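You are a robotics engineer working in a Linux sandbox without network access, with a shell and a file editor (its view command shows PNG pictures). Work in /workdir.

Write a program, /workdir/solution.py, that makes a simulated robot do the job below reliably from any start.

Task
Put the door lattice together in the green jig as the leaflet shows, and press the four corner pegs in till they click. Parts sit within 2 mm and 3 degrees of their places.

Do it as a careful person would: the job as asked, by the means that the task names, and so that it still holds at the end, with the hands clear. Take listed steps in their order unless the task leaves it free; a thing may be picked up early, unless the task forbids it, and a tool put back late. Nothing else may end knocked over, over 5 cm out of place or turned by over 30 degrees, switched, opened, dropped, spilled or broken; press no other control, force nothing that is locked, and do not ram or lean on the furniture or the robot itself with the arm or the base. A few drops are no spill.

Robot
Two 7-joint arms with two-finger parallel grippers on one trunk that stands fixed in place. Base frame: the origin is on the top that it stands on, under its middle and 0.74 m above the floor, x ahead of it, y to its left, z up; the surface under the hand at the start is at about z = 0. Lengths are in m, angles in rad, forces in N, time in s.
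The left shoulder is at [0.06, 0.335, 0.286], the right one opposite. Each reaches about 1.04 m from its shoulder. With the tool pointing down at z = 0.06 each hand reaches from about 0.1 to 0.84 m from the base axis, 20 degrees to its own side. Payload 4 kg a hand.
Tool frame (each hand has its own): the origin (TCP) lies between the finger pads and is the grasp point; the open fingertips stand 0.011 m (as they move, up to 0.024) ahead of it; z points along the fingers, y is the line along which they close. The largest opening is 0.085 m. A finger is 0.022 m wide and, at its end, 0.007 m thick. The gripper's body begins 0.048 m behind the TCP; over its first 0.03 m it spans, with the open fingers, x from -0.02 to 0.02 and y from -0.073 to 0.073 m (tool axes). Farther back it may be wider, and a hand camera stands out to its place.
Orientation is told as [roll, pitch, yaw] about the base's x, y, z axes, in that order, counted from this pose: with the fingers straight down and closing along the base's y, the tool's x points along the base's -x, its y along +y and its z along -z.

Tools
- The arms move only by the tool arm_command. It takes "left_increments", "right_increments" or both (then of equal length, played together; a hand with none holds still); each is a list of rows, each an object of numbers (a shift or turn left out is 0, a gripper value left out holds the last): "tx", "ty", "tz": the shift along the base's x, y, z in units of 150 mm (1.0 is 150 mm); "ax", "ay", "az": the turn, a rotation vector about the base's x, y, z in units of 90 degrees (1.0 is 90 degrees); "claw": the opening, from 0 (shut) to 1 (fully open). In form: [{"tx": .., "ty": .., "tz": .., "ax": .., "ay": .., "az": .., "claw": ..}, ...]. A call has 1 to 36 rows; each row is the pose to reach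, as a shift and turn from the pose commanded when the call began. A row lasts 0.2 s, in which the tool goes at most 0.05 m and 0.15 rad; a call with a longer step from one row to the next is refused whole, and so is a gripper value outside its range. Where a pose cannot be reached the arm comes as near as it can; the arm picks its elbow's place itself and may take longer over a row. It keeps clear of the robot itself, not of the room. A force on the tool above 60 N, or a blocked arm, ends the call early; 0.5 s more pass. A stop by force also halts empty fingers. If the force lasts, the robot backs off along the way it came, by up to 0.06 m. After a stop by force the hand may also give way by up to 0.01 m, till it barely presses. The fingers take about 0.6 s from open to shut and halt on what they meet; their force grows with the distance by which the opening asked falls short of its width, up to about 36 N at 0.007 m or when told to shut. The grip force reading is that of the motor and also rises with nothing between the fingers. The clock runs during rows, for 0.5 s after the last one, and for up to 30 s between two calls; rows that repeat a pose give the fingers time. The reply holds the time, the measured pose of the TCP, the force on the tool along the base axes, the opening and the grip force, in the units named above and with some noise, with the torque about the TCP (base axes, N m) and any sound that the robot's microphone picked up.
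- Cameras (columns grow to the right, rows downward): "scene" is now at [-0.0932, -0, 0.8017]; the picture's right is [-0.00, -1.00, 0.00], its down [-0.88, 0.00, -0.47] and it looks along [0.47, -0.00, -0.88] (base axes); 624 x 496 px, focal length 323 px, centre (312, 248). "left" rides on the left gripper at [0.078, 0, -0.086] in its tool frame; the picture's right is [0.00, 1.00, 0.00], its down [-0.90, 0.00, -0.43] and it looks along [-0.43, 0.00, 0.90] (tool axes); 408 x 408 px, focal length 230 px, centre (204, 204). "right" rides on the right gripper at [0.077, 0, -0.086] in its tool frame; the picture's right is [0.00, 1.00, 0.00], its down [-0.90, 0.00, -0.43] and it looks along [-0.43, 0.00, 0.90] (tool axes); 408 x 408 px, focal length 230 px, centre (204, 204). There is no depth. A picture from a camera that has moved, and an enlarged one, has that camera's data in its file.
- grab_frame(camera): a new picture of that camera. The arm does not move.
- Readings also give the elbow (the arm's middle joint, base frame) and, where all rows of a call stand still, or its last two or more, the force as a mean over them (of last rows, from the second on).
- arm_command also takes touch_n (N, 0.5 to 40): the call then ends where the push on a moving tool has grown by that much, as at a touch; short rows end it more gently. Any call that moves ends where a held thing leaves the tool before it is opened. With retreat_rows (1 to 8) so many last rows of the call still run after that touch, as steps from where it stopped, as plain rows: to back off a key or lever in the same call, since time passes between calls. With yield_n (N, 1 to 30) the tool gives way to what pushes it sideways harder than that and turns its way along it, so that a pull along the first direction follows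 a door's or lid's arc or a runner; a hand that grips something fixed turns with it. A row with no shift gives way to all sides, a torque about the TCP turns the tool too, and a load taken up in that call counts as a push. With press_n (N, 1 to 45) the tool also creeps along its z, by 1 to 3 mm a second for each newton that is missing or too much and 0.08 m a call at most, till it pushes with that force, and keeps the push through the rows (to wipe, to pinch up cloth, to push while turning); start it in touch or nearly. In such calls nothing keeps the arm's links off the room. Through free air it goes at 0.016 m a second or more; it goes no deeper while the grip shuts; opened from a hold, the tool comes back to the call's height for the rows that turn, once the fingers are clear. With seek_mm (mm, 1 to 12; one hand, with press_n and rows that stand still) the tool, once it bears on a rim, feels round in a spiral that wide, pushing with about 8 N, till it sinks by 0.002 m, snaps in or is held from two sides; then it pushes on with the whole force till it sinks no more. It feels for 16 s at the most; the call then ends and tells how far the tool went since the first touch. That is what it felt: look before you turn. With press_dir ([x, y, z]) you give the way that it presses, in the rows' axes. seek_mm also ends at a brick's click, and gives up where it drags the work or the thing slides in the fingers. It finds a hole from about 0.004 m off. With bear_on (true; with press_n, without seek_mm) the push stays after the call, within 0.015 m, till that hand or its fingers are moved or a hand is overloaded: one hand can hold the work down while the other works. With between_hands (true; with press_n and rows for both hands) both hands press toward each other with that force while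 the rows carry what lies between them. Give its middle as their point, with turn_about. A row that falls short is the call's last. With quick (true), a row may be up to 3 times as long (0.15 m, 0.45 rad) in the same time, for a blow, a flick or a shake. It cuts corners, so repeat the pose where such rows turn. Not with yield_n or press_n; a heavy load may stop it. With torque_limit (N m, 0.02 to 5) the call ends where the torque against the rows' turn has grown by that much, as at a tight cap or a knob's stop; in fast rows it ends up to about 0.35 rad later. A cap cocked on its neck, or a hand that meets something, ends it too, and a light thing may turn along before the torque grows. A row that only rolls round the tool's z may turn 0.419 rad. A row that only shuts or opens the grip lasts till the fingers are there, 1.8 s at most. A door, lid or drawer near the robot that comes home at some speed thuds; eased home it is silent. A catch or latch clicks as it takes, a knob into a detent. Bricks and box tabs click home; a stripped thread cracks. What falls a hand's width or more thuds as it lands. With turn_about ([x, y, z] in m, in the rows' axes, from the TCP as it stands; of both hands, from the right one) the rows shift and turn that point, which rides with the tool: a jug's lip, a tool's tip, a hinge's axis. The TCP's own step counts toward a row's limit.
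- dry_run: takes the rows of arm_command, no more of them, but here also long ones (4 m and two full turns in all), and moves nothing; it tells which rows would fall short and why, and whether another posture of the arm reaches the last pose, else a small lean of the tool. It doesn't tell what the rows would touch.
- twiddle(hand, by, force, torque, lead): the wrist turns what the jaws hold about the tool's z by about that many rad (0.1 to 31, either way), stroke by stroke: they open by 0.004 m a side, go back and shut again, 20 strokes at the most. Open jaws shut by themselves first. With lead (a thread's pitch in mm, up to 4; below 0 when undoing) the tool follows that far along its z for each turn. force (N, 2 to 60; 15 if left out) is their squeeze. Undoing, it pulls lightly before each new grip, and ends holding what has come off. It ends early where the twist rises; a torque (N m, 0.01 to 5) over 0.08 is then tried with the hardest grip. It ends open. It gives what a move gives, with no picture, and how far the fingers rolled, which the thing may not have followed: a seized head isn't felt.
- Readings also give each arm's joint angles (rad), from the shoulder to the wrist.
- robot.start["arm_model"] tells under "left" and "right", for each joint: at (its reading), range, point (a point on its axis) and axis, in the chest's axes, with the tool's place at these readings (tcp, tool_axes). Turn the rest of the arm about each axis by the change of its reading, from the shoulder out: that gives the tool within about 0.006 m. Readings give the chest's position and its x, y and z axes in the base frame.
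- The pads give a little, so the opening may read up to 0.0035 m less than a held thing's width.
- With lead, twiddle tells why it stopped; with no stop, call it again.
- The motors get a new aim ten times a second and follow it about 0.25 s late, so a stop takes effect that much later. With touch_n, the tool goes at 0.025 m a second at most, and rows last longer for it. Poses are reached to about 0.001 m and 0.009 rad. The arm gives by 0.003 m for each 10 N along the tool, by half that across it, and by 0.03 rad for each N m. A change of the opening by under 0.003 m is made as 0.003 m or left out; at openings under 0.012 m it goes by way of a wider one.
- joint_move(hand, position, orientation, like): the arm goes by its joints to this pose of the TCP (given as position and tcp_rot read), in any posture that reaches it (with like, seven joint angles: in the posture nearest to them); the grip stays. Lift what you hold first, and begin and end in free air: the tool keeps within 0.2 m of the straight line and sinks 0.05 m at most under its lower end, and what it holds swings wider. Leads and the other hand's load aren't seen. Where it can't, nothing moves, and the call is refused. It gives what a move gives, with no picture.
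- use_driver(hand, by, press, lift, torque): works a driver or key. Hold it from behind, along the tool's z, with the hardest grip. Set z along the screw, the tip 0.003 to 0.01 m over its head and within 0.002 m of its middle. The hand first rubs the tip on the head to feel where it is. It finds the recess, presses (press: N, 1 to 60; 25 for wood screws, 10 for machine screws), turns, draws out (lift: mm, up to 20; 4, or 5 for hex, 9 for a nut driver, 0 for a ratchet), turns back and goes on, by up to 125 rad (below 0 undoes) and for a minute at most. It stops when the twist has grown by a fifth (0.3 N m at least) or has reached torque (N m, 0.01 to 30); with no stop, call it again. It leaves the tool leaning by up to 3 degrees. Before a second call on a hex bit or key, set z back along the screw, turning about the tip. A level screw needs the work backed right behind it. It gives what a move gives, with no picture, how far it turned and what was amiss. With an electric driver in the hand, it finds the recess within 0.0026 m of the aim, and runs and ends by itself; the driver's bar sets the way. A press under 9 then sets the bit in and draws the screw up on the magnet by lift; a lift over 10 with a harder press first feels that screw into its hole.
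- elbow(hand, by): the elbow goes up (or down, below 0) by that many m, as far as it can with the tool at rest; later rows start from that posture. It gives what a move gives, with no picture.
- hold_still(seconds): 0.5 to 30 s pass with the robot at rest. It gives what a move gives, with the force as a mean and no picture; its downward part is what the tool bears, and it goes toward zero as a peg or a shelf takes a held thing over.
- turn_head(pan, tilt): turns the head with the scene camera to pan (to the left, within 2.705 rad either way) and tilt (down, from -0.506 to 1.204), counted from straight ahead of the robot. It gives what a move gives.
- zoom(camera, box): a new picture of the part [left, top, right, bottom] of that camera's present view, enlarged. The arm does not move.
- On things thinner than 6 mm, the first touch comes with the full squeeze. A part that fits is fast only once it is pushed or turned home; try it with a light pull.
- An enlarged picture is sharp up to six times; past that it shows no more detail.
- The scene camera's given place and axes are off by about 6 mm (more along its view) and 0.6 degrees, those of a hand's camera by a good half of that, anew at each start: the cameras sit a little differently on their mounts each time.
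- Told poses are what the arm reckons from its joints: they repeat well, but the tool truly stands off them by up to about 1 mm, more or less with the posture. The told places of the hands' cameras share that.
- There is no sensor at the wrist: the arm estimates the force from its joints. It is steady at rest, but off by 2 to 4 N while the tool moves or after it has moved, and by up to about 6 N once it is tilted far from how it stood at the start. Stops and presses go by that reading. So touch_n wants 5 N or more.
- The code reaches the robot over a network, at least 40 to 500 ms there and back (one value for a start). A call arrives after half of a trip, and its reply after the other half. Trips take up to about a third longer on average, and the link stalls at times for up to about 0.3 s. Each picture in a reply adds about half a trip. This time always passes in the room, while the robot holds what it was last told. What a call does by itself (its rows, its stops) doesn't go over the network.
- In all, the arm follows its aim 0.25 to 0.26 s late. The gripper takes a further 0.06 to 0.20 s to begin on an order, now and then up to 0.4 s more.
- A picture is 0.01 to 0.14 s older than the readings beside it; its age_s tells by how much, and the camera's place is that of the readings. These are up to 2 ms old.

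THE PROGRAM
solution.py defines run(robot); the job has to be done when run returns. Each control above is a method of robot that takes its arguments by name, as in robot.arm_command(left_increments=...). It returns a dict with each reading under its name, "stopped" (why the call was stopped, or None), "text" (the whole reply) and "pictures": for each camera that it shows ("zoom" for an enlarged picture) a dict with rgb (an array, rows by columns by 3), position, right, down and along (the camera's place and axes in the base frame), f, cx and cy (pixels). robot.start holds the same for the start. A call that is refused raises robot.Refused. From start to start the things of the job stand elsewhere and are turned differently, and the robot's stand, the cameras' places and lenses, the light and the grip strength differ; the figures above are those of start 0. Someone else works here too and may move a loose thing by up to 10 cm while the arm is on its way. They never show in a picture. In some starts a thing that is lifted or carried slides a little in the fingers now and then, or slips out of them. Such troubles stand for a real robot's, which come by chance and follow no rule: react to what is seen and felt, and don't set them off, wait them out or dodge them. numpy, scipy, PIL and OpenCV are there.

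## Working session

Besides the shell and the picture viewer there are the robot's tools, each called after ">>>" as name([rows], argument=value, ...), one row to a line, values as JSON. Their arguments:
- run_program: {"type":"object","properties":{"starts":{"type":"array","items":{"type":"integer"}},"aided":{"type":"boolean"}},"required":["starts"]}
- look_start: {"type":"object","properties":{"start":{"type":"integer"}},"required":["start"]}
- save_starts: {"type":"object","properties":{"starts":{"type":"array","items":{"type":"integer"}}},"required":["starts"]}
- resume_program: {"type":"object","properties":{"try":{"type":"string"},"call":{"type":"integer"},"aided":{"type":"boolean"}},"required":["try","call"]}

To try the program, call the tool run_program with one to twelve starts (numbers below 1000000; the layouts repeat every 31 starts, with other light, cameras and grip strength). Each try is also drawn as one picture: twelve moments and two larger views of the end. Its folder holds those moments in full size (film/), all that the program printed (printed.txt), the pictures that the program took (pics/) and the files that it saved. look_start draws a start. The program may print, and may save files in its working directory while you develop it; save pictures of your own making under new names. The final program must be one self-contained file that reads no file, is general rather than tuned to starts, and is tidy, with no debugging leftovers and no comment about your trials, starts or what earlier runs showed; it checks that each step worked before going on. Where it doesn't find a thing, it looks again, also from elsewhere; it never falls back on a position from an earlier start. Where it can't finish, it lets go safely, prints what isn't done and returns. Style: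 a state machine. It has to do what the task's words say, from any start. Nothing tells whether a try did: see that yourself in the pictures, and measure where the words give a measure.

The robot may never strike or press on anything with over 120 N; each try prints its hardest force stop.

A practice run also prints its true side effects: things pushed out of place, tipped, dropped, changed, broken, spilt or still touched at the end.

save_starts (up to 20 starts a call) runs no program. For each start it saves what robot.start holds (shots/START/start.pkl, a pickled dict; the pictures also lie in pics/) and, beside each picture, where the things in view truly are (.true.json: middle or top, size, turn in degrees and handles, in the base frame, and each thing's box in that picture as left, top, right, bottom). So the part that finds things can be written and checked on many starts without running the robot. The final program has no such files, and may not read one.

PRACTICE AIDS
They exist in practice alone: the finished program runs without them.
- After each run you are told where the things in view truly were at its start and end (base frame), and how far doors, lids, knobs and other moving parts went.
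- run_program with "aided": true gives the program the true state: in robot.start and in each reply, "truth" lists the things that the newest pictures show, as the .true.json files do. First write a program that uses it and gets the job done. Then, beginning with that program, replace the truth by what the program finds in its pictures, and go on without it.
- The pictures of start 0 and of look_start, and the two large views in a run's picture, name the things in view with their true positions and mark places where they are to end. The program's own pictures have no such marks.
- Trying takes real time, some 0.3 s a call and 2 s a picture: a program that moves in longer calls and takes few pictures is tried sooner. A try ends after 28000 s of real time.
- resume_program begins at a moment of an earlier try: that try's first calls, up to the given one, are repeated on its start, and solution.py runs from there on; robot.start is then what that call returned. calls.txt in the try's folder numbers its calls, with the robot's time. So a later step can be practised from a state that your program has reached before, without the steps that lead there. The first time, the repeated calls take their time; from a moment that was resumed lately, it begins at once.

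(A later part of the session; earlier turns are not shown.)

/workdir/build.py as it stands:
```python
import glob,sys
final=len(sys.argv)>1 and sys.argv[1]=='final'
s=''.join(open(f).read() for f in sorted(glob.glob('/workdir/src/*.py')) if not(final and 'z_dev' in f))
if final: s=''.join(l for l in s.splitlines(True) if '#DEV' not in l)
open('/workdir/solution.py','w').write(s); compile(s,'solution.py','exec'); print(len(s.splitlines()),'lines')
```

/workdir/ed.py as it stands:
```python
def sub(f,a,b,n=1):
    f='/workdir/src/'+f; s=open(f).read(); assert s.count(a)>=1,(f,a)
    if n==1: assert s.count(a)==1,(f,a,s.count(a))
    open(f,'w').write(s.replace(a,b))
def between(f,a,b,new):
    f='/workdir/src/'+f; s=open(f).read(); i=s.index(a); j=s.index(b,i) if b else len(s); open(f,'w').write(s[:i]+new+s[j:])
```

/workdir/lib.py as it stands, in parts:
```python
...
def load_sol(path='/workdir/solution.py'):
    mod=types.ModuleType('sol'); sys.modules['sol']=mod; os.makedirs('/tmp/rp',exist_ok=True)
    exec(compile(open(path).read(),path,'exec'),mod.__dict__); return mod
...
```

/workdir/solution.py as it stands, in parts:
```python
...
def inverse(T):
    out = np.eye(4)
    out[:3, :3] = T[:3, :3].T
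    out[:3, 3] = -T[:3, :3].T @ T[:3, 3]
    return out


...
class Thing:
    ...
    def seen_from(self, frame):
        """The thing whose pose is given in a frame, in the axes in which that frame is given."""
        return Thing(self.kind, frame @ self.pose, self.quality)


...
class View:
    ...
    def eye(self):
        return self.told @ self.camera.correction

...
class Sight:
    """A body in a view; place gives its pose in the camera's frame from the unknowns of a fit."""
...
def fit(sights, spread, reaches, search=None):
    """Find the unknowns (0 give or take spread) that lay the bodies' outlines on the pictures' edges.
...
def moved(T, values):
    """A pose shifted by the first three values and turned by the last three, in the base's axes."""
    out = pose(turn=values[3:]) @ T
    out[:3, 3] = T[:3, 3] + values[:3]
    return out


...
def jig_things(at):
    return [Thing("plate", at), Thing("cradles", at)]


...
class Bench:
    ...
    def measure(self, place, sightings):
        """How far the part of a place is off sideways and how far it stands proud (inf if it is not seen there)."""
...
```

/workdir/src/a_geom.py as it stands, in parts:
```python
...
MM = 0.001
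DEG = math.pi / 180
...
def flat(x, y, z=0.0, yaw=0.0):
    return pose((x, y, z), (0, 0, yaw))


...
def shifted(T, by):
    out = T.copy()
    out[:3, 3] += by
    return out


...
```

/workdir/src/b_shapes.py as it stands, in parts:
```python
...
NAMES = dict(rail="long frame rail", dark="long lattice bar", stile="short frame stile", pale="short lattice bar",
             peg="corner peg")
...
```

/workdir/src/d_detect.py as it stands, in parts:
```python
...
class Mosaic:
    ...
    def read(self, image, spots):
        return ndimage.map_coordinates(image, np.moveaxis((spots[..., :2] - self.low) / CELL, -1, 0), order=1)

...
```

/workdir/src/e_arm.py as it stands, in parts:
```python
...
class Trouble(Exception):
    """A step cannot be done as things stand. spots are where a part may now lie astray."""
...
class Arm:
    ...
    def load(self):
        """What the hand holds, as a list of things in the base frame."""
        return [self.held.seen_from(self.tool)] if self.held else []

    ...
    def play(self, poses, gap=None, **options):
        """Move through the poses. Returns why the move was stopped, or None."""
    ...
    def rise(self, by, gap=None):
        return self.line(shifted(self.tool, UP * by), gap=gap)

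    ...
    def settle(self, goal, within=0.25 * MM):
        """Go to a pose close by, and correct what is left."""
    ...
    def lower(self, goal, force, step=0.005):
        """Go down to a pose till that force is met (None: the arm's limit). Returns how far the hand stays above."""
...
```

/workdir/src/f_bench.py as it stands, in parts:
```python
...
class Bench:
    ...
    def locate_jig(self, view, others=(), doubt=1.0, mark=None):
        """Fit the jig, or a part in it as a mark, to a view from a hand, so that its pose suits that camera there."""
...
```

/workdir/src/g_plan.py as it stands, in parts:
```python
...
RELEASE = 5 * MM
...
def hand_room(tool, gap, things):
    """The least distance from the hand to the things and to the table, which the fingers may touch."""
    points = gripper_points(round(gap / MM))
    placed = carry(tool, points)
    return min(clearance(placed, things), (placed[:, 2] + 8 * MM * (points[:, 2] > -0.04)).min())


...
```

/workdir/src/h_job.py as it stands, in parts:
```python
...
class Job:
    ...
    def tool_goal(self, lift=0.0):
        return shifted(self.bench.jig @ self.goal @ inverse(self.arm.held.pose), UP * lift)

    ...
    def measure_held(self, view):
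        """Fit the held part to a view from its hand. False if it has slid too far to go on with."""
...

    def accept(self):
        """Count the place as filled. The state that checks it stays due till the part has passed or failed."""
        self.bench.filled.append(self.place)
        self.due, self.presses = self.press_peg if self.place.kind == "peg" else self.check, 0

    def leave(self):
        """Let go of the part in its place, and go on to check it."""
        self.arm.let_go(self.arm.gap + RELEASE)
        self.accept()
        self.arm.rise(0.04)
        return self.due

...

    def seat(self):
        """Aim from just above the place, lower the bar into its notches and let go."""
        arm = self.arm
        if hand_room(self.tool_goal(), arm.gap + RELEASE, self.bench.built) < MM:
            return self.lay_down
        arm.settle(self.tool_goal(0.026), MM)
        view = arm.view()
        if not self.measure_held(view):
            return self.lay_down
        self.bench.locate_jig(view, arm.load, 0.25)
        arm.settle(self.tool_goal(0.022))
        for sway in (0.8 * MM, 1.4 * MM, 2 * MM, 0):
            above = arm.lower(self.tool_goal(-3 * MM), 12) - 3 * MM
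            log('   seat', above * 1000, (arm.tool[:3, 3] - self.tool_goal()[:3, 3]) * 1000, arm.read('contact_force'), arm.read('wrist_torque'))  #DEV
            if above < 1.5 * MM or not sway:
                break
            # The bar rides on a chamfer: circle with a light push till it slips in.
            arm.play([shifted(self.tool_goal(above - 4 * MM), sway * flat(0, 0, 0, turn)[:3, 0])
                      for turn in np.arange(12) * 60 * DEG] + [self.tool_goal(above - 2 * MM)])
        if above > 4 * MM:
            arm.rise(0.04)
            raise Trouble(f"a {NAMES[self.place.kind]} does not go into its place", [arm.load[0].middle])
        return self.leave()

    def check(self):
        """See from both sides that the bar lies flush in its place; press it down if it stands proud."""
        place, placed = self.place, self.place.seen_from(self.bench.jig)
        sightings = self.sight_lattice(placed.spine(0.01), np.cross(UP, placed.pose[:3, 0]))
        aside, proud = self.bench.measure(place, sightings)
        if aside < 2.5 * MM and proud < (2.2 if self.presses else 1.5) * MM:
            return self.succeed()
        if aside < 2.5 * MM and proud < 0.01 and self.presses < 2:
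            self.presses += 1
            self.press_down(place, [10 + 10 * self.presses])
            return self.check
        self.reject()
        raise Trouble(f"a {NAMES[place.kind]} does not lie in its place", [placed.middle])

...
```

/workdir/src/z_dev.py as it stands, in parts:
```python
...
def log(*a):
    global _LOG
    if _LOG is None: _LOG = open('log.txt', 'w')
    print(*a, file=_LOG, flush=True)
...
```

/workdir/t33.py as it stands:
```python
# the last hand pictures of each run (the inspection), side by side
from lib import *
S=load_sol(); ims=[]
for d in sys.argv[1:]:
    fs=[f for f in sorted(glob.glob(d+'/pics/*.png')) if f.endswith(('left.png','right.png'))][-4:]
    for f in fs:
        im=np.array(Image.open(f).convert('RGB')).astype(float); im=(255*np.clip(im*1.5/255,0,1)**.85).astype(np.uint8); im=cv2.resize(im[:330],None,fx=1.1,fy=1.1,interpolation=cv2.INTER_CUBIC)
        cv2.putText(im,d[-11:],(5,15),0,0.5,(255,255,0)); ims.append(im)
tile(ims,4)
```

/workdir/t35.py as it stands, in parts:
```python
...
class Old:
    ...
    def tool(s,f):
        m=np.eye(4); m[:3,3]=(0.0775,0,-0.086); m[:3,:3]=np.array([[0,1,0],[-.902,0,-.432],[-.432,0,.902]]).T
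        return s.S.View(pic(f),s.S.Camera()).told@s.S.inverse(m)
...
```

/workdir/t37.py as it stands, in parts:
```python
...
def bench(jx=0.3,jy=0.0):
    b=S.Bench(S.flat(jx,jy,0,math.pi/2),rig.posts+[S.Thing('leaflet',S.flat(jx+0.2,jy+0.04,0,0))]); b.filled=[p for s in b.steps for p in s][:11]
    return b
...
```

```bash
cd /workdir && cat > e1.py <<'EOF'
from ed import sub, between
between('h_job.py', '    def seat(self):', '    def check(self):', '''    def seat(self):
        """Aim from just above the place, lower the bar into its notches and let go. Aim afresh if it is held up."""
        arm = self.arm
        if hand_room(self.tool_goal(), arm.gap + RELEASE, self.bench.built) < MM:
            return self.lay_down
        for doubt in (0.25, 1.0):
            arm.settle(self.tool_goal(0.026), MM)
            view = arm.view()
            if not self.measure_held(view):
                return self.lay_down
            self.bench.locate_jig(view, arm.load, doubt)
            arm.settle(self.tool_goal(0.022))
            if self.ease_in() < 4 * MM:
                return self.leave()
        arm.rise(0.04)
        raise Trouble(f"a {NAMES[self.place.kind]} does not go into its place", [arm.load[0].middle])

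''')
sub('h_job.py', '    def accept(self):', '''    def ease_in(self):
        """Lower the held bar into its place. Returns how far it stays above."""
        arm = self.arm
        for sway in (0.8 * MM, 1.4 * MM, 2 * MM, 0):
            above = arm.lower(self.tool_goal(-3 * MM), 12) - 3 * MM
            log('   seat', above * 1000, (arm.tool[:3, 3] - self.tool_goal()[:3, 3]) * 1000, arm.read('contact_force'), arm.read('wrist_torque'))  #DEV
            if above < 1.5 * MM or not sway:
                return above
            # The bar rides on a chamfer: circle with a light push till it slips in.
            arm.play([shifted(self.tool_goal(above - 4 * MM), sway * flat(0, 0, 0, turn)[:3, 0])
                      for turn in np.arange(12) * 60 * DEG] + [self.tool_goal(above - 2 * MM)])

    def accept(self):''')
EOF
python3 e1.py && python3 build.py
```

```text
2337 lines
```

>>> run_program(starts=[24,55,86,21,104], aided=true)

```text
start 24: the program ran to its end; ended at 995 s after 468 calls; force stops 0; side effects: none; picture: runs/026_start24/film.png
truly, at the start (base frame, m): 
truly, at the end (base frame, m): long frame rail middle [0.212, 0.0, 0.021], turned 90.0 degrees; long frame rail middle [0.388, 0.0, 0.021], turned -90.0 degrees; long lattice bar middle [0.3, 0.0, 0.021], turned -90.0 degrees; long lattice bar middle [0.256, 0.0, 0.021], turned -90.0 degrees; long lattice bar middle [0.344, 0.0, 0.021], turned -90.0 degrees; short frame stile middle [0.3, 0.118, 0.021], turned 0.0 degrees; short frame stile middle [0.3, -0.118, 0.021], turned 0.0 degrees; short lattice bar middle [0.3, 0.024, 0.021], turned 0.0 degrees; short lattice bar middle [0.3, 0.072, 0.021], turned 0.0 degrees; short lattice bar middle [0.3, -0.072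, 0.021], turned 0.0 degrees; short lattice bar middle [0.3, -0.024, 0.021], turned 0.0 degrees; corner peg middle [0.388, 0.118, 0.028], turned -8.0 degrees; corner peg middle [0.212, -0.119, 0.028], turned 21.0 degrees; corner peg middle [0.388, -0.118, 0.028], turned 118.0 degrees
Setback: a long frame rail slipped out of the fingers
The lattice is together and its pegs are home.

start 55: the program ran to its end; ended at 1021 s after 528 calls; force stops 0; side effects: none; picture: runs/026_start55/film.png
truly, at the start (base frame, m): 
truly, at the end (base frame, m): long frame rail middle [0.212, 0.0, 0.021], turned 90.0 degrees; long frame rail middle [0.388, 0.0, 0.021], turned 90.0 degrees; long lattice bar middle [0.3, 0.0, 0.021], turned -90.0 degrees; long lattice bar middle [0.256, 0.0, 0.021], turned -90.0 degrees; long lattice bar middle [0.344, 0.001, 0.021], turned -90.0 degrees; short frame stile middle [0.3, 0.119, 0.021], turned 0.0 degrees; short frame stile middle [0.3, -0.118, 0.021], turned 0.0 degrees; short lattice bar middle [0.3, 0.025, 0.021], turned 0.0 degrees; short lattice bar middle [0.3, 0.073, 0.021], turned 0.0 degrees; short lattice bar middle [0.3, -0.023, 0.021], turned 0.0 degrees; short lattice bar middle [0.3, -0.071, 0.021], turned 0.0 degrees; corner peg middle [0.388, -0.117, 0.027], turned -31.0 degrees; corner peg middle [0.388, 0.119, 0.028], turned -60.0 degrees; corner peg middle [0.212, 0.118, 0.028], turned -11.0 degrees; corner peg middle [0.212, -0.118, 0.028], turned -5.0 degrees
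Setback: a short frame stile does not go into its place
Not in place: 2 x short lattice bar

start 86: the program ran to its end; ended at 901 s after 462 calls; force stops 0; side effects: none; picture: runs/026_start86/film.png
truly, at the start (base frame, m): 
truly, at the end (base frame, m): long frame rail middle [0.212, 0.0, 0.021], turned 90.0 degrees; long frame rail middle [0.388, 0.0, 0.021], turned 90.0 degrees; long lattice bar middle [0.3, 0.0, 0.021], turned -90.0 degrees; long lattice bar middle [0.256, 0.0, 0.021], turned -90.0 degrees; long lattice bar middle [0.344, 0.0, 0.021], turned -90.0 degrees; short frame stile middle [0.3, 0.118, 0.021], turned 0.0 degrees; short frame stile middle [0.3, -0.118, 0.021], turned 0.0 degrees; short lattice bar middle [0.3, 0.024, 0.021], turned 0.0 degrees; short lattice bar middle [0.3, 0.072, 0.021], turned 0.0 degrees; short lattice bar middle [0.3, -0.024, 0.021], turned 0.0 degrees; short lattice bar middle [0.3, -0.072, 0.021], turned 0.0 degrees; corner peg middle [0.389, -0.117, 0.028], turned 78.0 degrees; corner peg middle [0.212, 0.118, 0.028], turned -9.0 degrees; corner peg middle [0.388, 0.118, 0.028], turned -56.0 degrees; corner peg middle [0.213, -0.118, 0.028], turned 4.0 degrees
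Setback: a short lattice bar slipped out of the fingers
The lattice is together and its pegs are home.

start 21: the program ran to its end; ended at 851 s after 444 calls; force stops 0; side effects: none; picture: runs/026_start21/film.png
truly, at the start (base frame, m): 
truly, at the end (base frame, m): long frame rail middle [0.262, 0.1, 0.021], turned 90.0 degrees; long frame rail middle [0.438, 0.1, 0.021], turned -90.0 degrees; long lattice bar middle [0.35, 0.1, 0.021], turned -90.0 degrees; long lattice bar middle [0.394, 0.1, 0.021], turned -90.0 degrees; long lattice bar middle [0.306, 0.1, 0.021], turned -90.0 degrees; short frame stile middle [0.351, 0.218, 0.021], turned 0.0 degrees; short frame stile middle [0.35, -0.018, 0.021], turned 0.0 degrees; short lattice bar middle [0.35, 0.172, 0.021], turned 180.0 degrees; short lattice bar middle [0.35, 0.124, 0.021], turned 0.0 degrees; short lattice bar middle [0.35, 0.028, 0.021], turned 0.0 degrees; short lattice bar middle [0.35, 0.076, 0.021], turned -180.0 degrees; corner peg middle [0.262, -0.018, 0.028], turned 9.0 degrees; corner peg middle [0.439, 0.218, 0.027], turned -60.0 degrees; corner peg middle [0.438, -0.018, 0.028], turned 59.0 degrees; corner peg middle [0.263, 0.218, 0.028], turned -27.0 degrees
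The lattice is together and its pegs are home.

start 104: the program ran to its end; ended at 788 s after 436 calls; force stops 0; side effects: none; picture: runs/026_start104/film.png
truly, at the start (base frame, m): 
truly, at the end (base frame, m): long frame rail middle [0.388, 0.05, 0.021], turned 90.0 degrees; long frame rail middle [0.212, 0.05, 0.021], turned -90.0 degrees; long lattice bar middle [0.3, 0.05, 0.021], turned -90.0 degrees; long lattice bar middle [0.257, 0.05, 0.021], turned -90.0 degrees; long lattice bar middle [0.345, 0.05, 0.021], turned -90.0 degrees; short frame stile middle [0.301, 0.168, 0.021], turned 0.0 degrees; short frame stile middle [0.301, -0.068, 0.021], turned 0.0 degrees; short lattice bar middle [0.301, 0.122, 0.021], turned 0.0 degrees; short lattice bar middle [0.301, 0.074, 0.021], turned 0.0 degrees; short lattice bar middle [0.301, 0.026, 0.021], turned 0.0 degrees; short lattice bar middle [0.301, -0.022, 0.021], turned 0.0 degrees; corner peg middle [0.213, 0.168, 0.028], turned -8.0 degrees; corner peg middle [0.389, -0.068, 0.027], turned -30.0 degrees; corner peg middle [0.389, 0.169, 0.028], turned -60.0 degrees; corner peg middle [0.213, -0.068, 0.028], turned -18.0 degrees
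The lattice is together and its pegs are home.
```

```bash
cd /workdir && grep -n "STATE inspect" runs/026_start55/log.txt; awk '/STATE inspect/{f=1} f' runs/026_start55/log.txt | cut -c1-210 | grep -v "pic \|saved" | head -120
```

```text
764:STATE inspect t 966 tries 0
STATE inspect t 966 tries 0
   travel left [292.75 182.98 218.03] [-80.6 -10.   -0. ] 46 miss 0.5 None
   travel left [ 305.9  -185.1   218.03] [ 99.4 -10.   -0. ] 30 miss 0.7 None
   jig [-0.06 -0.91  0.14 -0.    0.45 15.14] [0.33 0.29 0.48 1.91 1.91 2.29] 0.77 146
   jig [-2.04  3.63  0.28 -0.07 -0.44 -1.75] [0.33 0.3  0.49 1.91 1.91 2.33] 0.72 134
   measure rail [  0. -88.  21.] [ 0.44 -0.12  1.13  0.44 -0.23 -0.13] [ 0.95  0.42  1.11  3.   11.04  4.63] 0.87 86
   measure rail [ 0. 88. 21.] [ 0.37 -0.68  1.85  0.37 -0.07  1.46] [0.83 0.39 0.91 3.   9.3  4.3 ] 0.81 88
   measure dark [ 0.  0. 21.] [-0.21 -0.05  0.98 -0.22  0.13  2.88] [ 1.84  0.21  1.25  2.99 12.32  2.7 ] 0.90 93
   measure stile [118.   0.  21.] [1.85 0.14 1.55 0.57 0.13 0.74] [0.28 0.42 0.4  7.1  3.   4.98] 0.85 123
   measure stile [-118.    0.   21.] [ 0.58 -0.37  0.3  -1.3  -0.38  1.35] [0.27 0.4  0.36 6.3  3.   4.65] 0.93 131
   measure pale [72.  0. 21.] [ 2.06 -0.13  1.23  0.4  -0.13  0.94] [0.25 0.39 0.27 4.64 3.   4.08] 0.94 134
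   measure pale [24.  0. 21.] [ 1.75 -0.02  0.84 -0.12 -0.03  0.93] [0.25 0.41 0.24 3.92 3.   4.05] 0.96 123
   measure pale [-24.   0.  21.] [ 1.19 -0.17  0.56 -0.27 -0.17  0.9 ] [0.26 0.42 0.25 3.96 3.   4.12] 0.97 123
   measure pale [-72.   0.  21.] [ 0.88 -0.4   0.44 -0.74 -0.4   1.03] [0.24 0.39 0.26 4.08 3.   3.85] 0.93 127
   measure dark [  0. -44.  21.] [ 0.38 -0.28  0.54  0.37 -0.44 -1.34] [ 1.04  0.28  1.47  2.99 12.44  3.15] 0.80 104
   measure dark [ 0. 44. 21.] [ 0.53 -0.32  1.41  0.52  1.1  -0.21] [ 1.05  0.28  1.47  2.99 12.08  3.21] 0.75 106
   measure peg [118.  88.  30.] [ 0.05  0.06 -0.51  0.09  0.11 -0.51] [ 0.38  0.31  1.06 28.73 29.66  0.  ] 0.95 20
   measure peg [118. -88.  30.] [ 0.07 -0.04  0.08  0.17 -0.13  0.08] [ 0.38  0.35  1.39 29.2  29.69  0.  ] 1.00 19
   measure peg [-118.  -88.   30.] [-0.03 -0.05  0.93 -0.04 -0.02  0.93] [ 0.38  0.32  1.04 28.97 29.73  0.  ] 0.90 20
   measure peg [-118.   88.   30.] [-0.01 -0.01 -0.22 -0.06 -0.02 -0.22] [ 0.37  0.34  1.11 28.99 29.56  0.  ] 1.00 19
   travel left [298.43 -94.34  75.16] [99.29  0.    0.  ] 6 miss 1.2 None
   call 517 arm_command | stopped in row 13 (left hand): the force on the tool changed by as much as was asked; the commanded pose now lies on the row's line, as far along as the tool got | ["left joints allow 
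   press 30 [-0.13 -0.26 -1.56] [0.5, 2.0, 2.7] 4
   travel left [296.03  97.65  75.16] [98.89  0.    0.  ] 8 miss 0.2 None
   call 520 arm_command | stopped in row 12 (left hand): the force on the tool changed by as much as was asked; the commanded pose now lies on the row's line, as far along as the tool got | ["left joints allow 
   press 30 [-0.43  0.15 -1.36] [0.9, 1.6, 1.1] 4
   travel left [302.41 120.49 158.45] [-126.11  -10.      0.  ] 25 miss 1.1 None
   travel left [ 305.36 -182.43  218.45] [ 98.89 -10.     0.  ] 23 miss 0.8 None
   jig [ 1.48 -2.7  -0.12  0.25  0.56 -1.45] [0.16 0.14 0.34 1.77 1.86 1.14] 0.87 167
   jig [-1.59  2.73 -0.02  0.2  -0.45  2.15] [0.32 0.29 0.49 1.92 1.91 2.27] 0.71 147
   measure rail [  0. -88.  21.] [-0.24 -0.93 -1.26 -0.25 -0.18 -0.29] [ 0.77  0.27  1.14  2.99 13.76  3.42] 0.88 101
   measure rail [ 0. 88. 21.] [-0.96 -0.14 -0.31 -0.96  0.6  -0.12] [0.66 0.58 0.83 3.   8.17 6.28] 0.88 94
   measure dark [ 0.  0. 21.] [-0.11  0.6  -5.21 -0.12  0.62 -2.81] [ 0.99  0.45  1.7   3.   18.91  5.35] 0.89 66
   measure stile [118.   0.  21.] [1.86 0.09 1.72 0.18 0.08 0.79] [0.17 0.28 0.35 5.87 2.99 2.89] 0.89 153
   measure stile [-118.    0.   21.] [ 1.63 -0.93 -1.41 -0.79 -0.95  0.55] [0.24 0.31 0.3  4.29 3.   3.69] 0.95 110
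   measure pale [72.  0. 21.] [ 2.23 -0.32  0.84  0.31 -0.33  1.01] [0.18 0.29 0.26 4.38 2.99 2.99] 0.95 154
   measure pale [24.  0. 21.] [ 2.26 -0.63  0.22  0.04 -0.64  0.75] [0.2  0.27 0.22 3.53 3.   3.15] 0.95 151
   measure pale [-24.   0.  21.] [ 1.98 -0.73 -0.43  0.02 -0.75  0.54] [0.21 0.31 0.21 3.24 3.   3.33] 0.92 138
   measure pale [-72.   0.  21.] [ 1.82 -0.87 -0.8  -0.24 -0.89  0.37] [0.22 0.31 0.22 3.14 3.   3.24] 0.92 125
   measure dark [  0. -44.  21.] [-0.02 -0.35 -0.87 -0.03 -0.41 -2.71] [ 1.1   0.18  1.8   2.98 16.97  2.3 ] 0.92 91
   measure dark [ 0. 44. 21.] [-0.31 -0.62 -0.62 -0.31  0.   -0.31] [0.57 0.48 1.03 2.99 8.22 4.45] 0.65 118
   measure peg [118.  88.  30.] [0.05 0.03 0.1  0.03 0.   0.1 ] [ 0.3   0.37  0.77 29.58 28.94  0.  ] 1.00 20
   measure peg [118. -88.  30.] [ 0.1  -0.13 -1.84  0.32 -0.42 -1.84] [ 0.38  0.3   1.34 28.23 29.62  0.  ] 1.00 16
   measure peg [-118.  -88.   30.] [ 0.02 -0.07  0.17  0.05 -0.05  0.17] [ 0.36  0.32  0.85 28.89 29.4   0.  ] 0.84 31
   measure peg [-118.   88.   30.] [-0.02 -0.07  0.   -0.06 -0.15  0.  ] [ 0.34  0.32  0.72 28.78 29.16  0.  ] 0.97 29
   travel left [100.1 655.  260.7] [180.   0.   0.] 44 miss 0.8 None
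```

```bash
cd /workdir && python3 t34.py runs/026_start24 runs/026_start55 2>&1 | tail -40; grep -B32 "does not go into its place" runs/026_start55/log.txt | cut -c1-200 | grep -v "pic \|call "
```

```text
runs/026_start24 3 views | bars: aside max 1.5, proud max 1.5 | pegs aside [0.2 0.  0.2 0. ] proud [-0.4  0.   0.5  0.5]
runs/026_start55 3 views | bars: aside max inf, proud max inf | pegs aside [0.4 0.  0.1 0.1] proud [-1.7  0.2  0.5 -0.1]
   grip 20.0 30.0 [0.3, -1.2, 0.6]
STATE carry t 243 tries 2
   travel right [ 344.58 -119.02  108.51] [179.78 -25.32   0.4 ] 9 miss 0.5 None
   free [-0.21  0.36 -0.51  0.75 -5.55  6.85] [0.23 0.1  0.34 7.85 3.57 3.64] 1.00 186
   held [-0.02  0.36 -0.14  0.34 -1.08  7.1 ] [0.22 0.09 0.27 4.65 3.14 2.32] 0.99 186
   jig [ 0.35  0.59  0.13 -0.43  0.22 -0.48] [0.21 0.17 0.51 1.87 1.95 1.6 ] 0.95 101
STATE seat t 245 tries 2
   free [ 2.04  0.89 -1.95  2.26 -2.82  4.01] [0.16 0.1  0.3  8.24 2.81 3.94] 0.91 186
   held [ 2.18  0.9  -0.68  0.16  2.07  4.75] [0.19 0.1  0.3  4.72 3.53 2.48] 0.88 185
   jig [ 0.05 -0.18 -0.02  0.02  0.03  0.51] [0.16 0.13 0.16 0.49 0.5  1.29] 0.99 104
   seat 8.351683239935427 [0.54 0.26 8.35] [0.2, -1.5, 1.2] [0.03, 0.07, -0.16]
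   seat 8.151683239935423 [-0.66  0.26  8.15] [-0.6, -0.7, -1.2] [0.1, 0.15, -0.14]
   seat 8.051683239935427 [0.34 0.36 8.05] [-0.2, -0.8, 0.0] [-0.02, 0.03, 0.01]
   seat 8.051683239935427 [-0.16 -0.04  8.05] [-1.3, -0.7, 1.5] [0.05, -0.2, -0.11]
   free [ 3.45  0.6  -3.39  2.39 -9.48  1.55] [0.16 0.1  0.31 8.41 3.01 3.99] 0.81 194
   held [ 3.85  0.7  -0.56 -0.27  2.77  0.71] [0.19 0.12 0.33 4.71 3.85 2.5 ] 0.77 191
   jig [-0.02  0.05 -0.16 -0.01  0.76  0.27] [0.2  0.17 0.43 1.84 1.88 1.66] 0.98 105
   seat 7.510746555044554 [-0.73 -0.07  7.51] [1.1, -2.0, 0.6] [0.25, 0.31, -0.3]
   seat 7.210746555044558 [0.27 0.43 7.21] [-0.1, -0.6, 1.2] [-0.02, -0.08, -0.23]
   seat 7.210746555044558 [0.07 0.33 7.21] [-0.4, -1.1, 0.3] [0.16, 0.18, -0.14]
   seat 7.210746555044558 [0.67 0.33 7.21] [-0.2, -1.1, 0.0] [0.15, 0.08, -0.1]
TROUBLE a short frame stile does not go into its place 
```

```bash
cd /workdir && grep calib runs/026_start*/log.txt | cut -c1-230; for r in 24 86 21 104; do echo == $r; awk '/STATE inspect/{f=1} f' runs/026_start$r/log.txt | cut -c1-150 | grep "travel\|jig "; done; ls runs/026_start55/pics | tail -8; python3 t33.py runs/026_start55
```

```text
runs/026_start104/log.txt:STATE calibrate t 10 tries 0
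runs/026_start104/log.txt:   calib [300.39  50.2    0.57] 1.5744 [ 0.48 -3.64 -2.58 -1.16  2.23  0.54] [0.57 0.41 0.4  0.99 1.84 2.11 0.12 0.11 0.41 2.48] 0.9270833333333334
runs/026_start104/log.txt:   calib [300.44  50.06   0.69] 1.5751 [ 1.81 -2.95 -0.78 -7.28 -1.83  0.83] [0.56 0.42 0.39 1.06 1.86 2.1  0.1  0.11 0.4  2.42] 0.8982630272952854
runs/026_start21/log.txt:STATE calibrate t 10 tries 0
runs/026_start21/log.txt:   calib [350.72  99.58   0.62] 1.5686 [ 1.59 -1.56 -0.73 -0.33 -3.06  0.77] [0.62 0.45 0.39 1.06 2.1  2.21 0.09 0.13 0.4  2.62] 0.8690773067331671
runs/026_start21/log.txt:   calib [350.78  99.85   0.5 ] 1.5646 [ 1.92  1.11  0.33  2.58 -4.34  9.69] [0.56 0.42 0.39 1.04 1.86 2.05 0.1  0.11 0.4  2.41] 0.9048207663782447
runs/026_start24/log.txt:STATE calibrate t 11 tries 0
runs/026_start24/log.txt:   calib [298.96  -1.04   0.35] 1.5663 [ 3.38 -2.54  5.31 -3.91  0.18 -4.  ] [0.59 0.41 0.39 1.04 1.99 2.14 0.1  0.11 0.4  2.54] 0.9034229828850856
runs/026_start24/log.txt:   calib [299.23  -0.13   0.54] 1.5649 [-0.29 -4.88 -5.49 -2.42 -5.63 11.8 ] [0.6  0.44 0.39 1.05 1.95 2.14 0.11 0.12 0.4  2.52] 0.9166666666666666
runs/026_start55/log.txt:STATE calibrate t 18 tries 0
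runs/026_start55/log.txt:   calib [299.13   0.62   0.05] 1.5848 [  2.23  -1.69   8.68  -5.48   5.29 -22.91] [0.56 0.41 0.42 1.16 1.92 2.14 0.11 0.12 0.44 2.51] 0.8457648546144121
runs/026_start55/log.txt:   calib [299.32  -1.06   0.31] 1.5699 [ 1.29 -0.28 -3.44  0.84 -1.46  4.28] [0.57 0.42 0.39 1.03 1.85 2.09 0.1  0.12 0.4  2.43] 0.8983688833124216
runs/026_start86/log.txt:STATE calibrate t 16 tries 0
runs/026_start86/log.txt:   calib [299.85   0.32   0.61] 1.5748 [-0.3  -2.    6.53  1.24 -4.33 -0.77] [0.53 0.41 0.4  1.1  1.79 2.04 0.1  0.11 0.42 2.37] 0.9096534653465347
runs/026_start86/log.txt:   calib [300.67  -1.22   0.63] 1.5635 [ 2.04  1.23 -0.94  0.34 -1.17  5.18] [0.55 0.42 0.38 1.01 1.83 2.07 0.09 0.11 0.39 2.42] 0.9204968944099379
== 24
   travel right [322.31 177.79 219.17] [-122.9  -10.     0. ] 25 miss 0.9 None
   travel right [ 326.36 -173.64  219.17] [132.1 -10.    0. ] 18 miss 0.6 None
   jig [-1.21 -0.56  0.1   0.07 -0.2   1.23] [0.25 0.3  0.52 1.92 1.91 1.85] 0.83 142
   jig [ 1.43  1.07 -0.03 -0.12  0.16 -1.21] [0.25 0.29 0.52 1.9  1.92 1.87] 0.81 140
   travel right [472.59  27.17 219.17] [-137.59  -10.      0.  ] 16 miss 0.6 None
   jig [-1.38 -0.5  -0.02 -0.08 -0.06 -0.95] [0.37 0.23 0.52 1.88 1.94 2.1 ] 0.69 142
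   travel right [ 100.  -654.9  260.8] [180.   0.   0.] 36 miss 0.4 None
== 86
   travel left [295.09 183.24 217.89] [-80.89 -10.     0.  ] 46 miss 0.8 None
   travel left [ 306.24 -185.69  217.89] [ 99.11 -10.     0.  ] 30 miss 0.2 None
   jig [-1.07  1.01  0.28  0.08 -0.12 11.39] [0.31 0.28 0.47 1.9  1.9  2.24] 0.80 147
   jig [ 0.05  1.15  0.09  0.12 -0.04 -0.35] [0.32 0.29 0.48 1.91 1.9  2.24] 0.73 150
   travel left [100.2 655.  260.7] [180.   0.   0.] 44 miss 0.8 None
== 21
   travel right [343.84 218.13 159.31] [-50.97 -10.     0.  ] 8 miss 0.6 None
   jig [-0.34  0.42  0.33  0.51 -0.23  1.15] [0.15 0.14 0.34 1.76 1.83 1.09] 0.84 185
   travel right [ 100.2 -655.   260.7] [180.   0.   0.] 47 miss 0.5 None
   travel left [526.04 125.32 217.77] [-141.11  -10.      0.  ] 29 miss 0.6 None
   jig [ 0.56 -1.08  0.01 -0.54 -0.25  1.07] [0.35 0.24 0.52 1.89 1.94 2.06] 0.69 133
   travel left [100.2 655.  260.7] [180.   0.   0.] 29 miss 0.6 None
== 104
   travel left [302.09 234.75 218.45] [-92.98 -10.     0.  ] 46 miss 0.8 None
   travel left [ 278.25 -127.91  218.45] [ 57.02 -10.     0.  ] 35 miss 1.0 None
   jig [-0.15 -0.6   0.04 -0.07 -0.03 -0.1 ] [0.29 0.3  0.47 1.88 1.88 2.06] 0.80 158
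   jig [-0.24  1.3   0.2  -0.18 -0.18 -0.29] [0.24 0.29 0.5  1.91 1.92 1.83] 0.84 133
   travel left [181.13  55.78 158.45] [-33.11 -10.     0.  ] 16 miss 0.7 None
   travel left [419.76  44.35 158.45] [146.89 -10.     0.  ] 30 miss 0.9 None
   jig [ 0.28 -0.64 -0.24  0.16 -0.11  0.27] [0.2  0.2  0.31 1.77 1.77 1.37] 0.88 133
   jig [-0.3   0.44 -0.03  0.14 -0.13 -0.17] [0.21 0.22 0.36 1.79 1.83 1.44] 0.83 137
   travel left [100.  654.9 260.7] [180.   0.   0.] 30 miss 0.9 None
560_left.json
560_left.png
563_left.json
563_left.png
571_left.json
571_left.png
573_left.json
573_left.png
```

View /workdir/pics/a.png

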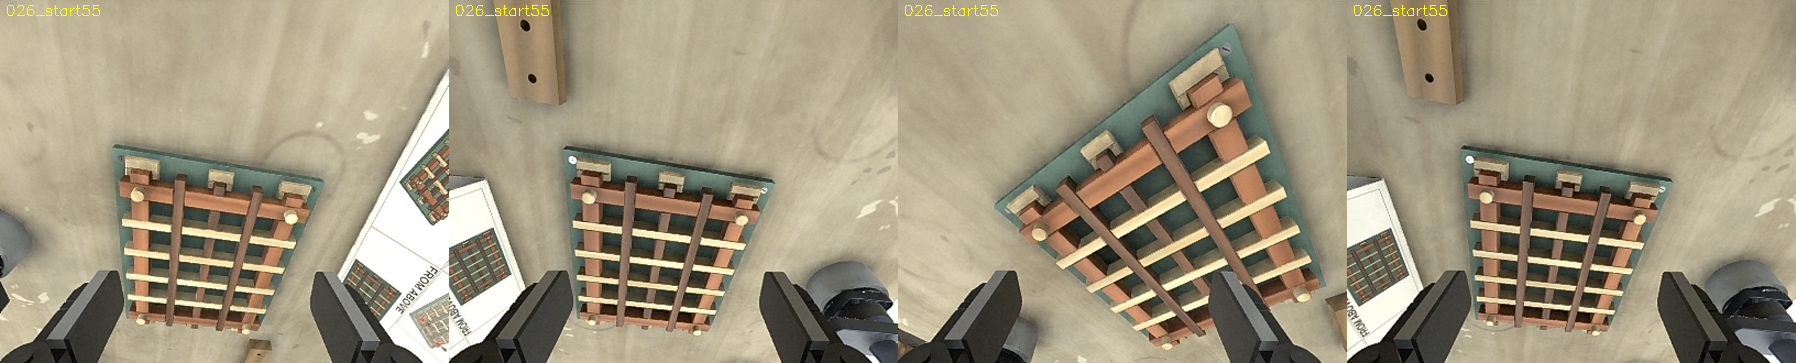

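```bash
cd /workdir && cat t34.py; cat t35.py; sed -n '/^class Sight/,/^def refine/p' src/c_vision.py
```

```text
# offline: measure every part in a run's last hand pictures (camera calibrated from the run's first hand pictures)
from lib import *
S=load_sol('/workdir/old/final_v1.py')
def pic(f):
    p=json.load(open(f[:-4]+'.json')); p['rgb']=np.array(Image.open(f).convert('RGB')); return p
for d in sys.argv[1:]:
    fs=sorted(f for f in glob.glob(d+'/pics/*.png') if not os.path.basename(f).startswith('000_'))
    cam=S.Camera(); first=[S.View(pic(f),cam) for f in fs[1:7]]; S.learn_table_colour(first); jig=S.find_jig(first)
    cams={}; grip=S.gripper_body(85)
    def view(f,side):
        v=S.View(pic(f),cams[side]); m=np.eye(4); m[:3,3]=(0.0775,0,-0.086); m[:3,:3]=np.array([[0,1,0],[-.902,0,-.432],[-.432,0,.902]]).T
        v.blockers=[(grip,v.told@S.inverse(m))]; return v
    for side in ('left','right'):
        cams[side]=S.Camera(); vs=[view(f,side) for f in [f for f in fs if f.endswith(side+'.png')][:4]]
        S.learn_table_colour(vs); jig,_=S.calibrate(vs,jig)
    b=S.Bench(jig,[]); b.filled=[p for s in b.steps for p in s]
    last=[]
    for f in fs[::-1]:
        if f.endswith('zoom.png') or len(last)==3: break
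        last.append(view(f,f[:-4].split('_')[-1]))
    sg=b.sightings(last); e=np.array([b.measure(p,sg) for p in b.filled])*1000
    print(d,len(sg),'views | bars: aside max %.1f, proud max %.1f | pegs aside'%(e[:11,0].max(),e[:11,1].max()),e[11:,0].round(1),'proud',e[11:,1].round(1))
# offline: rebuild cameras, jig and leaflet of a final-build run
from lib import *
def pic(f):
    p=json.load(open(f[:-4]+'.json')); p['rgb']=np.array(Image.open(f).convert('RGB')); return p
class Old:
    def __init__(s,S,d):
        s.S=S; s.fs=fs=sorted(f for f in glob.glob(d+'/pics/*.png') if not os.path.basename(f).startswith('000_'))
        s.rig=fake_rig(S); s.cams=dict(scene=s.rig.camera,left=s.rig.arms[0].camera,right=s.rig.arms[1].camera)
        first=[S.View(pic(f),s.cams['scene'],[(p.body,p.pose) for p in s.rig.posts]) for f in fs[1:7]]; S.learn_table_colour(first); jig=S.find_jig(first); s.leaflet=S.find_leaflet(first,jig)
        for side in ('left','right'):
            vs=[s.view(f,side) for f in [f for f in fs if f.endswith(side+'.png')][:4]]
            S.learn_table_colour(vs); jig,_=S.calibrate(vs,jig)
        S.calibrate(first,jig,hold_jig=True); s.jig=jig; s.first=first
        s.bench=S.Bench(jig,s.rig.posts+[s.leaflet])
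    def tool(s,f):
        m=np.eye(4); m[:3,3]=(0.0775,0,-0.086); m[:3,:3]=np.array([[0,1,0],[-.902,0,-.432],[-.432,0,.902]]).T
        return s.S.View(pic(f),s.S.Camera()).told@s.S.inverse(m)
    def view(s,f,side,gap=85):
        return s.S.View(pic(f),s.cams[side],[(p.body,p.pose) for p in s.rig.posts]+([(s.S.gripper_body(gap),s.tool(f))] if side!='scene' else []))
if __name__=='__main__':
    S=load_sol('/workdir/old/final_v1.py'); np.set_printoptions(precision=3,suppress=True)
    o=Old(S,'runs/022_start24'); peg=np.array([[0.118,-0.408,0.007]])
    b=o.bench; b.filled=[p for s in b.steps for p in s][:11]
    for f in o.fs[-90:]:
        side=f[:-4].split('_')[-1]; T=o.tool(f)
        line=f'{os.path.basename(f)} {T[:3,3]} {(S.angles_of(T)/S.DEG).round()}'
        if side=='right':
            v=o.view(f,side)
            if v.shows(v.project(peg))[0] and not v.hidden(peg)[0]:
                line+=f' sees {v.project(peg)[0].round()} '+str([(t.kind,t.middle,round(t.quality,2)) for t in S.find_loose([v],b.walls+b.built) if t.kind=='peg'])
        print(line)
class Sight:
    """A body in a view; place gives its pose in the camera's frame from the unknowns of a fit."""
    view: View
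    body: Body
    place: object
    others: list = field(default_factory=list)


@dataclass
class Fit:
    """A fit's unknowns, their uncertainty, the share of outline points that lie on edges, and their number."""
    values: np.ndarray
    doubt: np.ndarray
    support: float
    count: int


def fit(sights, spread, reaches, search=None):
    """Find the unknowns (0 give or take spread) that lay the bodies' outlines on the pictures' edges.

    Each round looks as far for edges as its reach. With search, the unknowns are first tried over that range.
    """
    spread = np.array(spread, float)
    values, nudges = np.zeros(len(spread)), np.diag(spread * 0.01)
    for turn, reach in enumerate(reaches):
        outlines, slopes = [], []
        for sight in sights:
            outline = Outline(sight.view, sight.body, sight.place(values), sight.others, reach)
            if len(outline.points):
                outlines.append(outline)
                slopes.append(np.stack([outline.misfit(sight.place(values + n)) for n in nudges], axis=1) / 0.01)
        if sum(len(o.points) for o in outlines) < 8:
            return Fit(values, spread, 0.0, 0)
        step, window = np.zeros(len(spread)), reach
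        if turn == 0 and search is not None:
            step, window = best_sample(outlines, slopes, np.array(search) / spread, reach / 6), reach / 6
        found = [o.edges(J @ step, np.maximum(window / o.pixel, 1.0)) for o, J in zip(outlines, slopes)]
        offsets, strength = (np.concatenate(a) for a in zip(*found))
        J, pixel = np.vstack(slopes), np.concatenate([o.pixel for o in outlines])
        trust = ramp(strength, 0.1, 0.5)
        for scale in np.geomspace(1, 0.2, 8):
            error = J @ step - offsets
            weight = trust / (1 + (error / np.maximum(scale * window / pixel, 0.6)) ** 2) ** 2
            normal = J.T @ (J * weight[:, None]) + np.eye(len(spread))
            step = np.linalg.solve(normal, J.T @ (weight * offsets) - values / spread)
        values = values + step * spread
    on_edge = (np.abs(J @ step - offsets) < np.maximum(0.7 * MM / pixel, 1.2)) & (strength > 0.12)
    return Fit(values, np.sqrt(np.diag(np.linalg.inv(normal))) * spread, on_edge.mean(), len(on_edge))


def best_sample(outlines, slopes, limits, blur):
    """The best of many evenly scattered values of the unknowns."""
    roots = np.sqrt([2, 3, 5, 7, 11, 13, 17, 19, 23, 29])[:len(limits)]
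    samples = (2 * ((np.arange(2500)[:, None] * roots + 0.5) % 1) - 1) * limits
    score = 0
    for outline, J in zip(outlines, slopes):
        width = 2 * int(blur / np.median(outline.pixel)) + 1
        response = ndimage.maximum_filter1d(outline.response, width, axis=1)
        response = np.pad(ndimage.gaussian_filter1d(response, width / 2, axis=1), ((0, 0), (1, 1)))
        rows = np.arange(0, len(J), 1 + len(J) // 300)
        columns = np.clip(np.round(2 * (samples @ J[rows].T - outline.offsets[0])) + 1, 0, response.shape[1] - 1)
        score = score + response[rows, columns.astype(int)].mean(axis=1) * len(J)
    return samples[np.argmax(score)]


def moved(T, values):
    """A pose shifted by the first three values and turned by the last three, in the base's axes."""
    out = pose(turn=values[3:]) @ T
    out[:3, 3] = T[:3, 3] + values[:3]
    return out


def refine(thing, views, others, spread, reach):
```

```bash
cd /workdir && cat > t41.py <<'EOF'
# offline: final inspection with the jig fitted alone (A) or with the whole lattice (B)
from t35 import *
import time
S=load_sol('/workdir/solution.py'); S.log=lambda *a:None
MM=S.MM
def locate_all(b,view,tilt):
    into,parts=S.inverse(view.eye),S.jig_things(np.eye(4))+b.filled
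    def sight(part):
        rest=[o.seen_from(b.jig) for o in parts if o is not part]
        return S.Sight(view,part.body,lambda v: into@S.moved(b.jig,v)@part.pose,rest)
    r=S.fit([sight(p) for p in parts],[2*MM,2*MM,2*MM if tilt>0.003 else .7*MM,tilt,tilt,0.01],(3*MM,1.5*MM,MM))
    return S.moved(b.jig,r.values)
for d in sys.argv[1:]:
    o=Old(S,d); b=o.bench; b.filled=[p for s in b.steps for p in s]; last=[]
    for f in o.fs[::-1]:
        if f.endswith('zoom.png') or len(last)==2: break
        last.append(o.view(f,f[:-4].split('_')[-1]))
    out=d
    for mode in ('A',0.002,0.01):
        t=time.time(); sg=[]
        for v in last[::-1]:
            b.jig=b.calibrated
            if b.locate_jig(v): sg.append((v,b.jig if mode=='A' else locate_all(b,v,mode)))
        t=time.time()-t
        e=np.array([b.measure(p,sg) for p in b.filled])*1000
        out+=' | %s n%d bars %.1f %.1f pegs %.1f %.1f (%.1fs)'%(mode,len(sg),e[:11,0].max(),e[:11,1].max(),e[11:,0].max(),e[11:,1].max(),t)
    print(out,flush=True)
EOF
(python3 t41.py runs/026_* runs/020_* > o1.txt 2>&1 & python3 t41.py runs/021_* runs/022_start2[1235] > o2.txt 2>&1; wait); cat o1.txt o2.txt
```

```text
runs/026_start104 | A n2 bars 1.2 0.1 pegs 0.3 0.6 (0.0s) | 0.002 n2 bars 0.4 0.3 pegs 0.2 0.3 (0.3s) | 0.01 n2 bars 0.4 0.3 pegs 0.2 0.4 (0.3s)
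runs/026_start21 | A n2 bars 1.4 1.3 pegs 0.4 0.8 (0.0s) | 0.002 n2 bars 1.3 1.0 pegs 0.4 0.7 (0.3s) | 0.01 n2 bars 0.9 1.4 pegs 0.3 0.4 (0.3s)
runs/026_start24 | A n2 bars 1.8 1.6 pegs inf inf (0.0s) | 0.002 n2 bars 1.6 1.2 pegs inf inf (0.3s) | 0.01 n2 bars 1.5 1.4 pegs inf inf (0.3s)
runs/026_start55 | A n2 bars 2.3 1.9 pegs 0.4 0.3 (0.0s) | 0.002 n2 bars 0.8 1.5 pegs 0.1 0.2 (0.3s) | 0.01 n2 bars 1.1 0.8 pegs 0.1 0.2 (0.3s)
runs/026_start86 | A n2 bars 1.3 1.6 pegs 0.2 1.1 (0.0s) | 0.002 n2 bars 1.0 0.9 pegs 0.2 0.5 (0.3s) | 0.01 n2 bars 1.0 1.4 pegs 0.2 0.7 (0.3s)
runs/020_start104 | A n2 bars 1.0 0.3 pegs 0.4 0.5 (0.0s) | 0.002 n2 bars 0.3 0.3 pegs 0.1 0.3 (0.3s) | 0.01 n2 bars 0.3 0.2 pegs 0.1 0.3 (0.3s)
runs/020_start94 | A n2 bars 0.9 1.4 pegs inf inf (0.1s) | 0.002 n2 bars 0.7 0.7 pegs inf inf (0.3s) | 0.01 n2 bars 0.6 0.6 pegs inf inf (0.3s)
runs/021_start16 | A n2 bars 1.0 1.1 pegs 0.1 1.1 (0.0s) | 0.002 n2 bars 0.9 0.5 pegs inf inf (0.3s) | 0.01 n2 bars 0.9 0.5 pegs 0.3 0.3 (0.3s)
runs/021_start17 | A n2 bars 1.1 1.7 pegs inf inf (0.0s) | 0.002 n2 bars 1.1 1.1 pegs inf inf (0.3s) | 0.01 n2 bars 1.1 0.9 pegs inf inf (0.3s)
runs/021_start18 | A n2 bars 1.0 0.8 pegs 0.3 0.8 (0.0s) | 0.002 n2 bars 0.8 0.5 pegs 0.2 0.6 (0.3s) | 0.01 n2 bars 0.8 0.4 pegs 0.2 0.6 (0.3s)
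runs/021_start19 | A n2 bars 1.2 1.2 pegs inf inf (0.0s) | 0.002 n2 bars 0.8 0.9 pegs inf inf (0.3s) | 0.01 n2 bars 0.8 0.9 pegs inf inf (0.3s)
runs/021_start20 | A n2 bars 0.9 0.3 pegs 0.3 0.3 (0.0s) | 0.002 n2 bars 0.5 0.5 pegs 0.2 0.4 (0.3s) | 0.01 n2 bars 0.4 0.6 pegs 0.1 0.5 (0.3s)
runs/022_start21 | A n2 bars 1.0 0.9 pegs inf inf (0.0s) | 0.002 n2 bars 0.7 0.4 pegs inf inf (0.3s) | 0.01 n2 bars 0.8 0.4 pegs inf inf (0.3s)
runs/022_start22 | A n2 bars 0.9 0.7 pegs inf inf (0.0s) | 0.002 n2 bars 0.6 0.4 pegs inf inf (0.3s) | 0.01 n2 bars 0.7 0.4 pegs inf inf (0.3s)
runs/022_start23 | A n2 bars 0.7 0.5 pegs 0.3 0.7 (0.0s) | 0.002 n2 bars 0.5 0.5 pegs 0.1 0.5 (0.3s) | 0.01 n2 bars 0.5 0.5 pegs 0.1 0.4 (0.3s)
runs/022_start25 | A n2 bars 0.6 0.9 pegs inf inf (0.0s) | 0.002 n2 bars 0.6 0.5 pegs inf inf (0.3s) | 0.01 n2 bars 0.5 0.6 pegs inf inf (0.3s)
```

```bash
cd /workdir && grep -B60 "does not go into its place" runs/026_start55/log.txt | cut -c1-170 | grep -v "call " | grep -A40 "STATE take" | grep "pic\|STATE\|free"; ls runs/026_start55/pics | awk -F_ '$1>110 && $1<160' | grep png | tr '\n' ' '; sed -n '/def held_by/,/^def jig_things/p' src/b_shapes.py
```

```text
STATE take t 233 tries 2
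   pic 131 zoom
STATE carry t 243 tries 2
   pic 138 grab_frame
   free [-0.21  0.36 -0.51  0.75 -5.55  6.85] [0.23 0.1  0.34 7.85 3.57 3.64] 1.00 186
STATE seat t 245 tries 2
   pic 140 grab_frame
   free [ 2.04  0.89 -1.95  2.26 -2.82  4.01] [0.16 0.1  0.3  8.24 2.81 3.94] 0.91 186
   pic 152 grab_frame
   free [ 3.45  0.6  -3.39  2.39 -9.48  1.55] [0.16 0.1  0.31 8.41 3.01 3.99] 0.81 194
111_left.png 120_left.png 122_left.png 127_right.png 129_zoom.png 135_right.png 137_right.png 146_right.png 148_right.png 151_right.png 153_right.png 155_zoom.png     def held_by(self, tool):
        """The thing in a tool's frame. A peg on end, being round, is taken to face the tool."""
        held = self.seen_from(inverse(tool))
        if self.on_end:
            held.pose = held.pose @ flat(0, 0, 0, math.atan2(-held.pose[1, 0], held.pose[1, 1]))
        return held

    def spine(self, beyond=0.0, count=15):
        """Points along the thing's long axis, from end to end and a little beyond."""
        axis = np.eye(3)[np.argmax(self.body.high - self.body.low)]
        along = np.linspace(self.body.low @ axis - beyond, self.body.high @ axis + beyond, count)
        return carry(self.pose, np.outer(along, axis))

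    def seen_from(self, frame):
        """The thing whose pose is given in a frame, in the axes in which that frame is given."""
        return Thing(self.kind, frame @ self.pose, self.quality)


def clearance(points, things, most=0.02):
    """The least distance from the points to the things, up to most."""
    least = most
    for thing in things:
        local = carry(inverse(thing.pose), points)
        near = np.maximum(thing.body.low - local, local - thing.body.high).max(axis=1) < least
        if near.any():
            least = min(least, thing.body.distance(local[near]).min())
    return least


def lattice_places():
    """The leaflet's steps: each part's kind and pose in the jig, whose x runs along the rails."""
    level = (PLATE_TOP + HEIGHT / 2) * MM

    def along(y, roll=0.0):
        return pose((0, y * MM, level), (roll, 0, 0))

    def across(x):
        return flat(x * MM, 0, level, math.pi / 2)

    return [[Thing("rail", along(y)) for y in (-88, 88)],
            [Thing("dark", along(0))],
            [Thing("stile", across(x)) for x in (118, -118)],
            [Thing("pale", across(x)) for x in (72, 24, -24, -72)],
            [Thing("dark", along(y, math.pi)) for y in (-44, 44)],
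            [Thing("peg", flat(x * MM, y * MM, (PLATE_TOP + HEIGHT) * MM)) for x in (118, -118) for y in (-88, 88)]]


@lru_cache(maxsize=None)
def gripper_body(gap_mm):
    """The gripper as it hides things from its camera, with a margin."""
    return Body([box(*[(min(span) - 1.5, max(span) + 1.5) for span in spans]) for spans in gripper_boxes(gap_mm * MM)])


@lru_cache(maxsize=None)
def gripper_points(gap_mm):
    """Points on the gripper, its camera and the wrist, closest together at the fingertips."""
    points = []
    for spans in gripper_boxes(gap_mm * MM) + WRIST_BOXES:
        step = 4 if max(spans[2]) > -10 else 20
        axes = [np.linspace(*span, int(abs(span[1] - span[0]) / step) + 2) for span in spans]
        grid = np.stack(np.meshgrid(*axes, indexing="ij"), axis=-1)
        outer = np.ones(grid.shape[:3], bool)
        outer[1:-1, 1:-1, 1:-1] = False
        points.append(grid[outer])
    return np.vstack(points) * MM
```

```bash
cd /workdir && python3 -c "
from PIL import Image
ims=[Image.open(f'runs/026_start55/pics/{n}_right.png').convert('RGB').resize((612,612),Image.LANCZOS) for n in (135,137,146)]
o=Image.new('RGB',(612*3,612))
for i,m in enumerate(ims): o.paste(m,(612*i,0))
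o.save('pics/a.png')"
```

```text
(no output)
```

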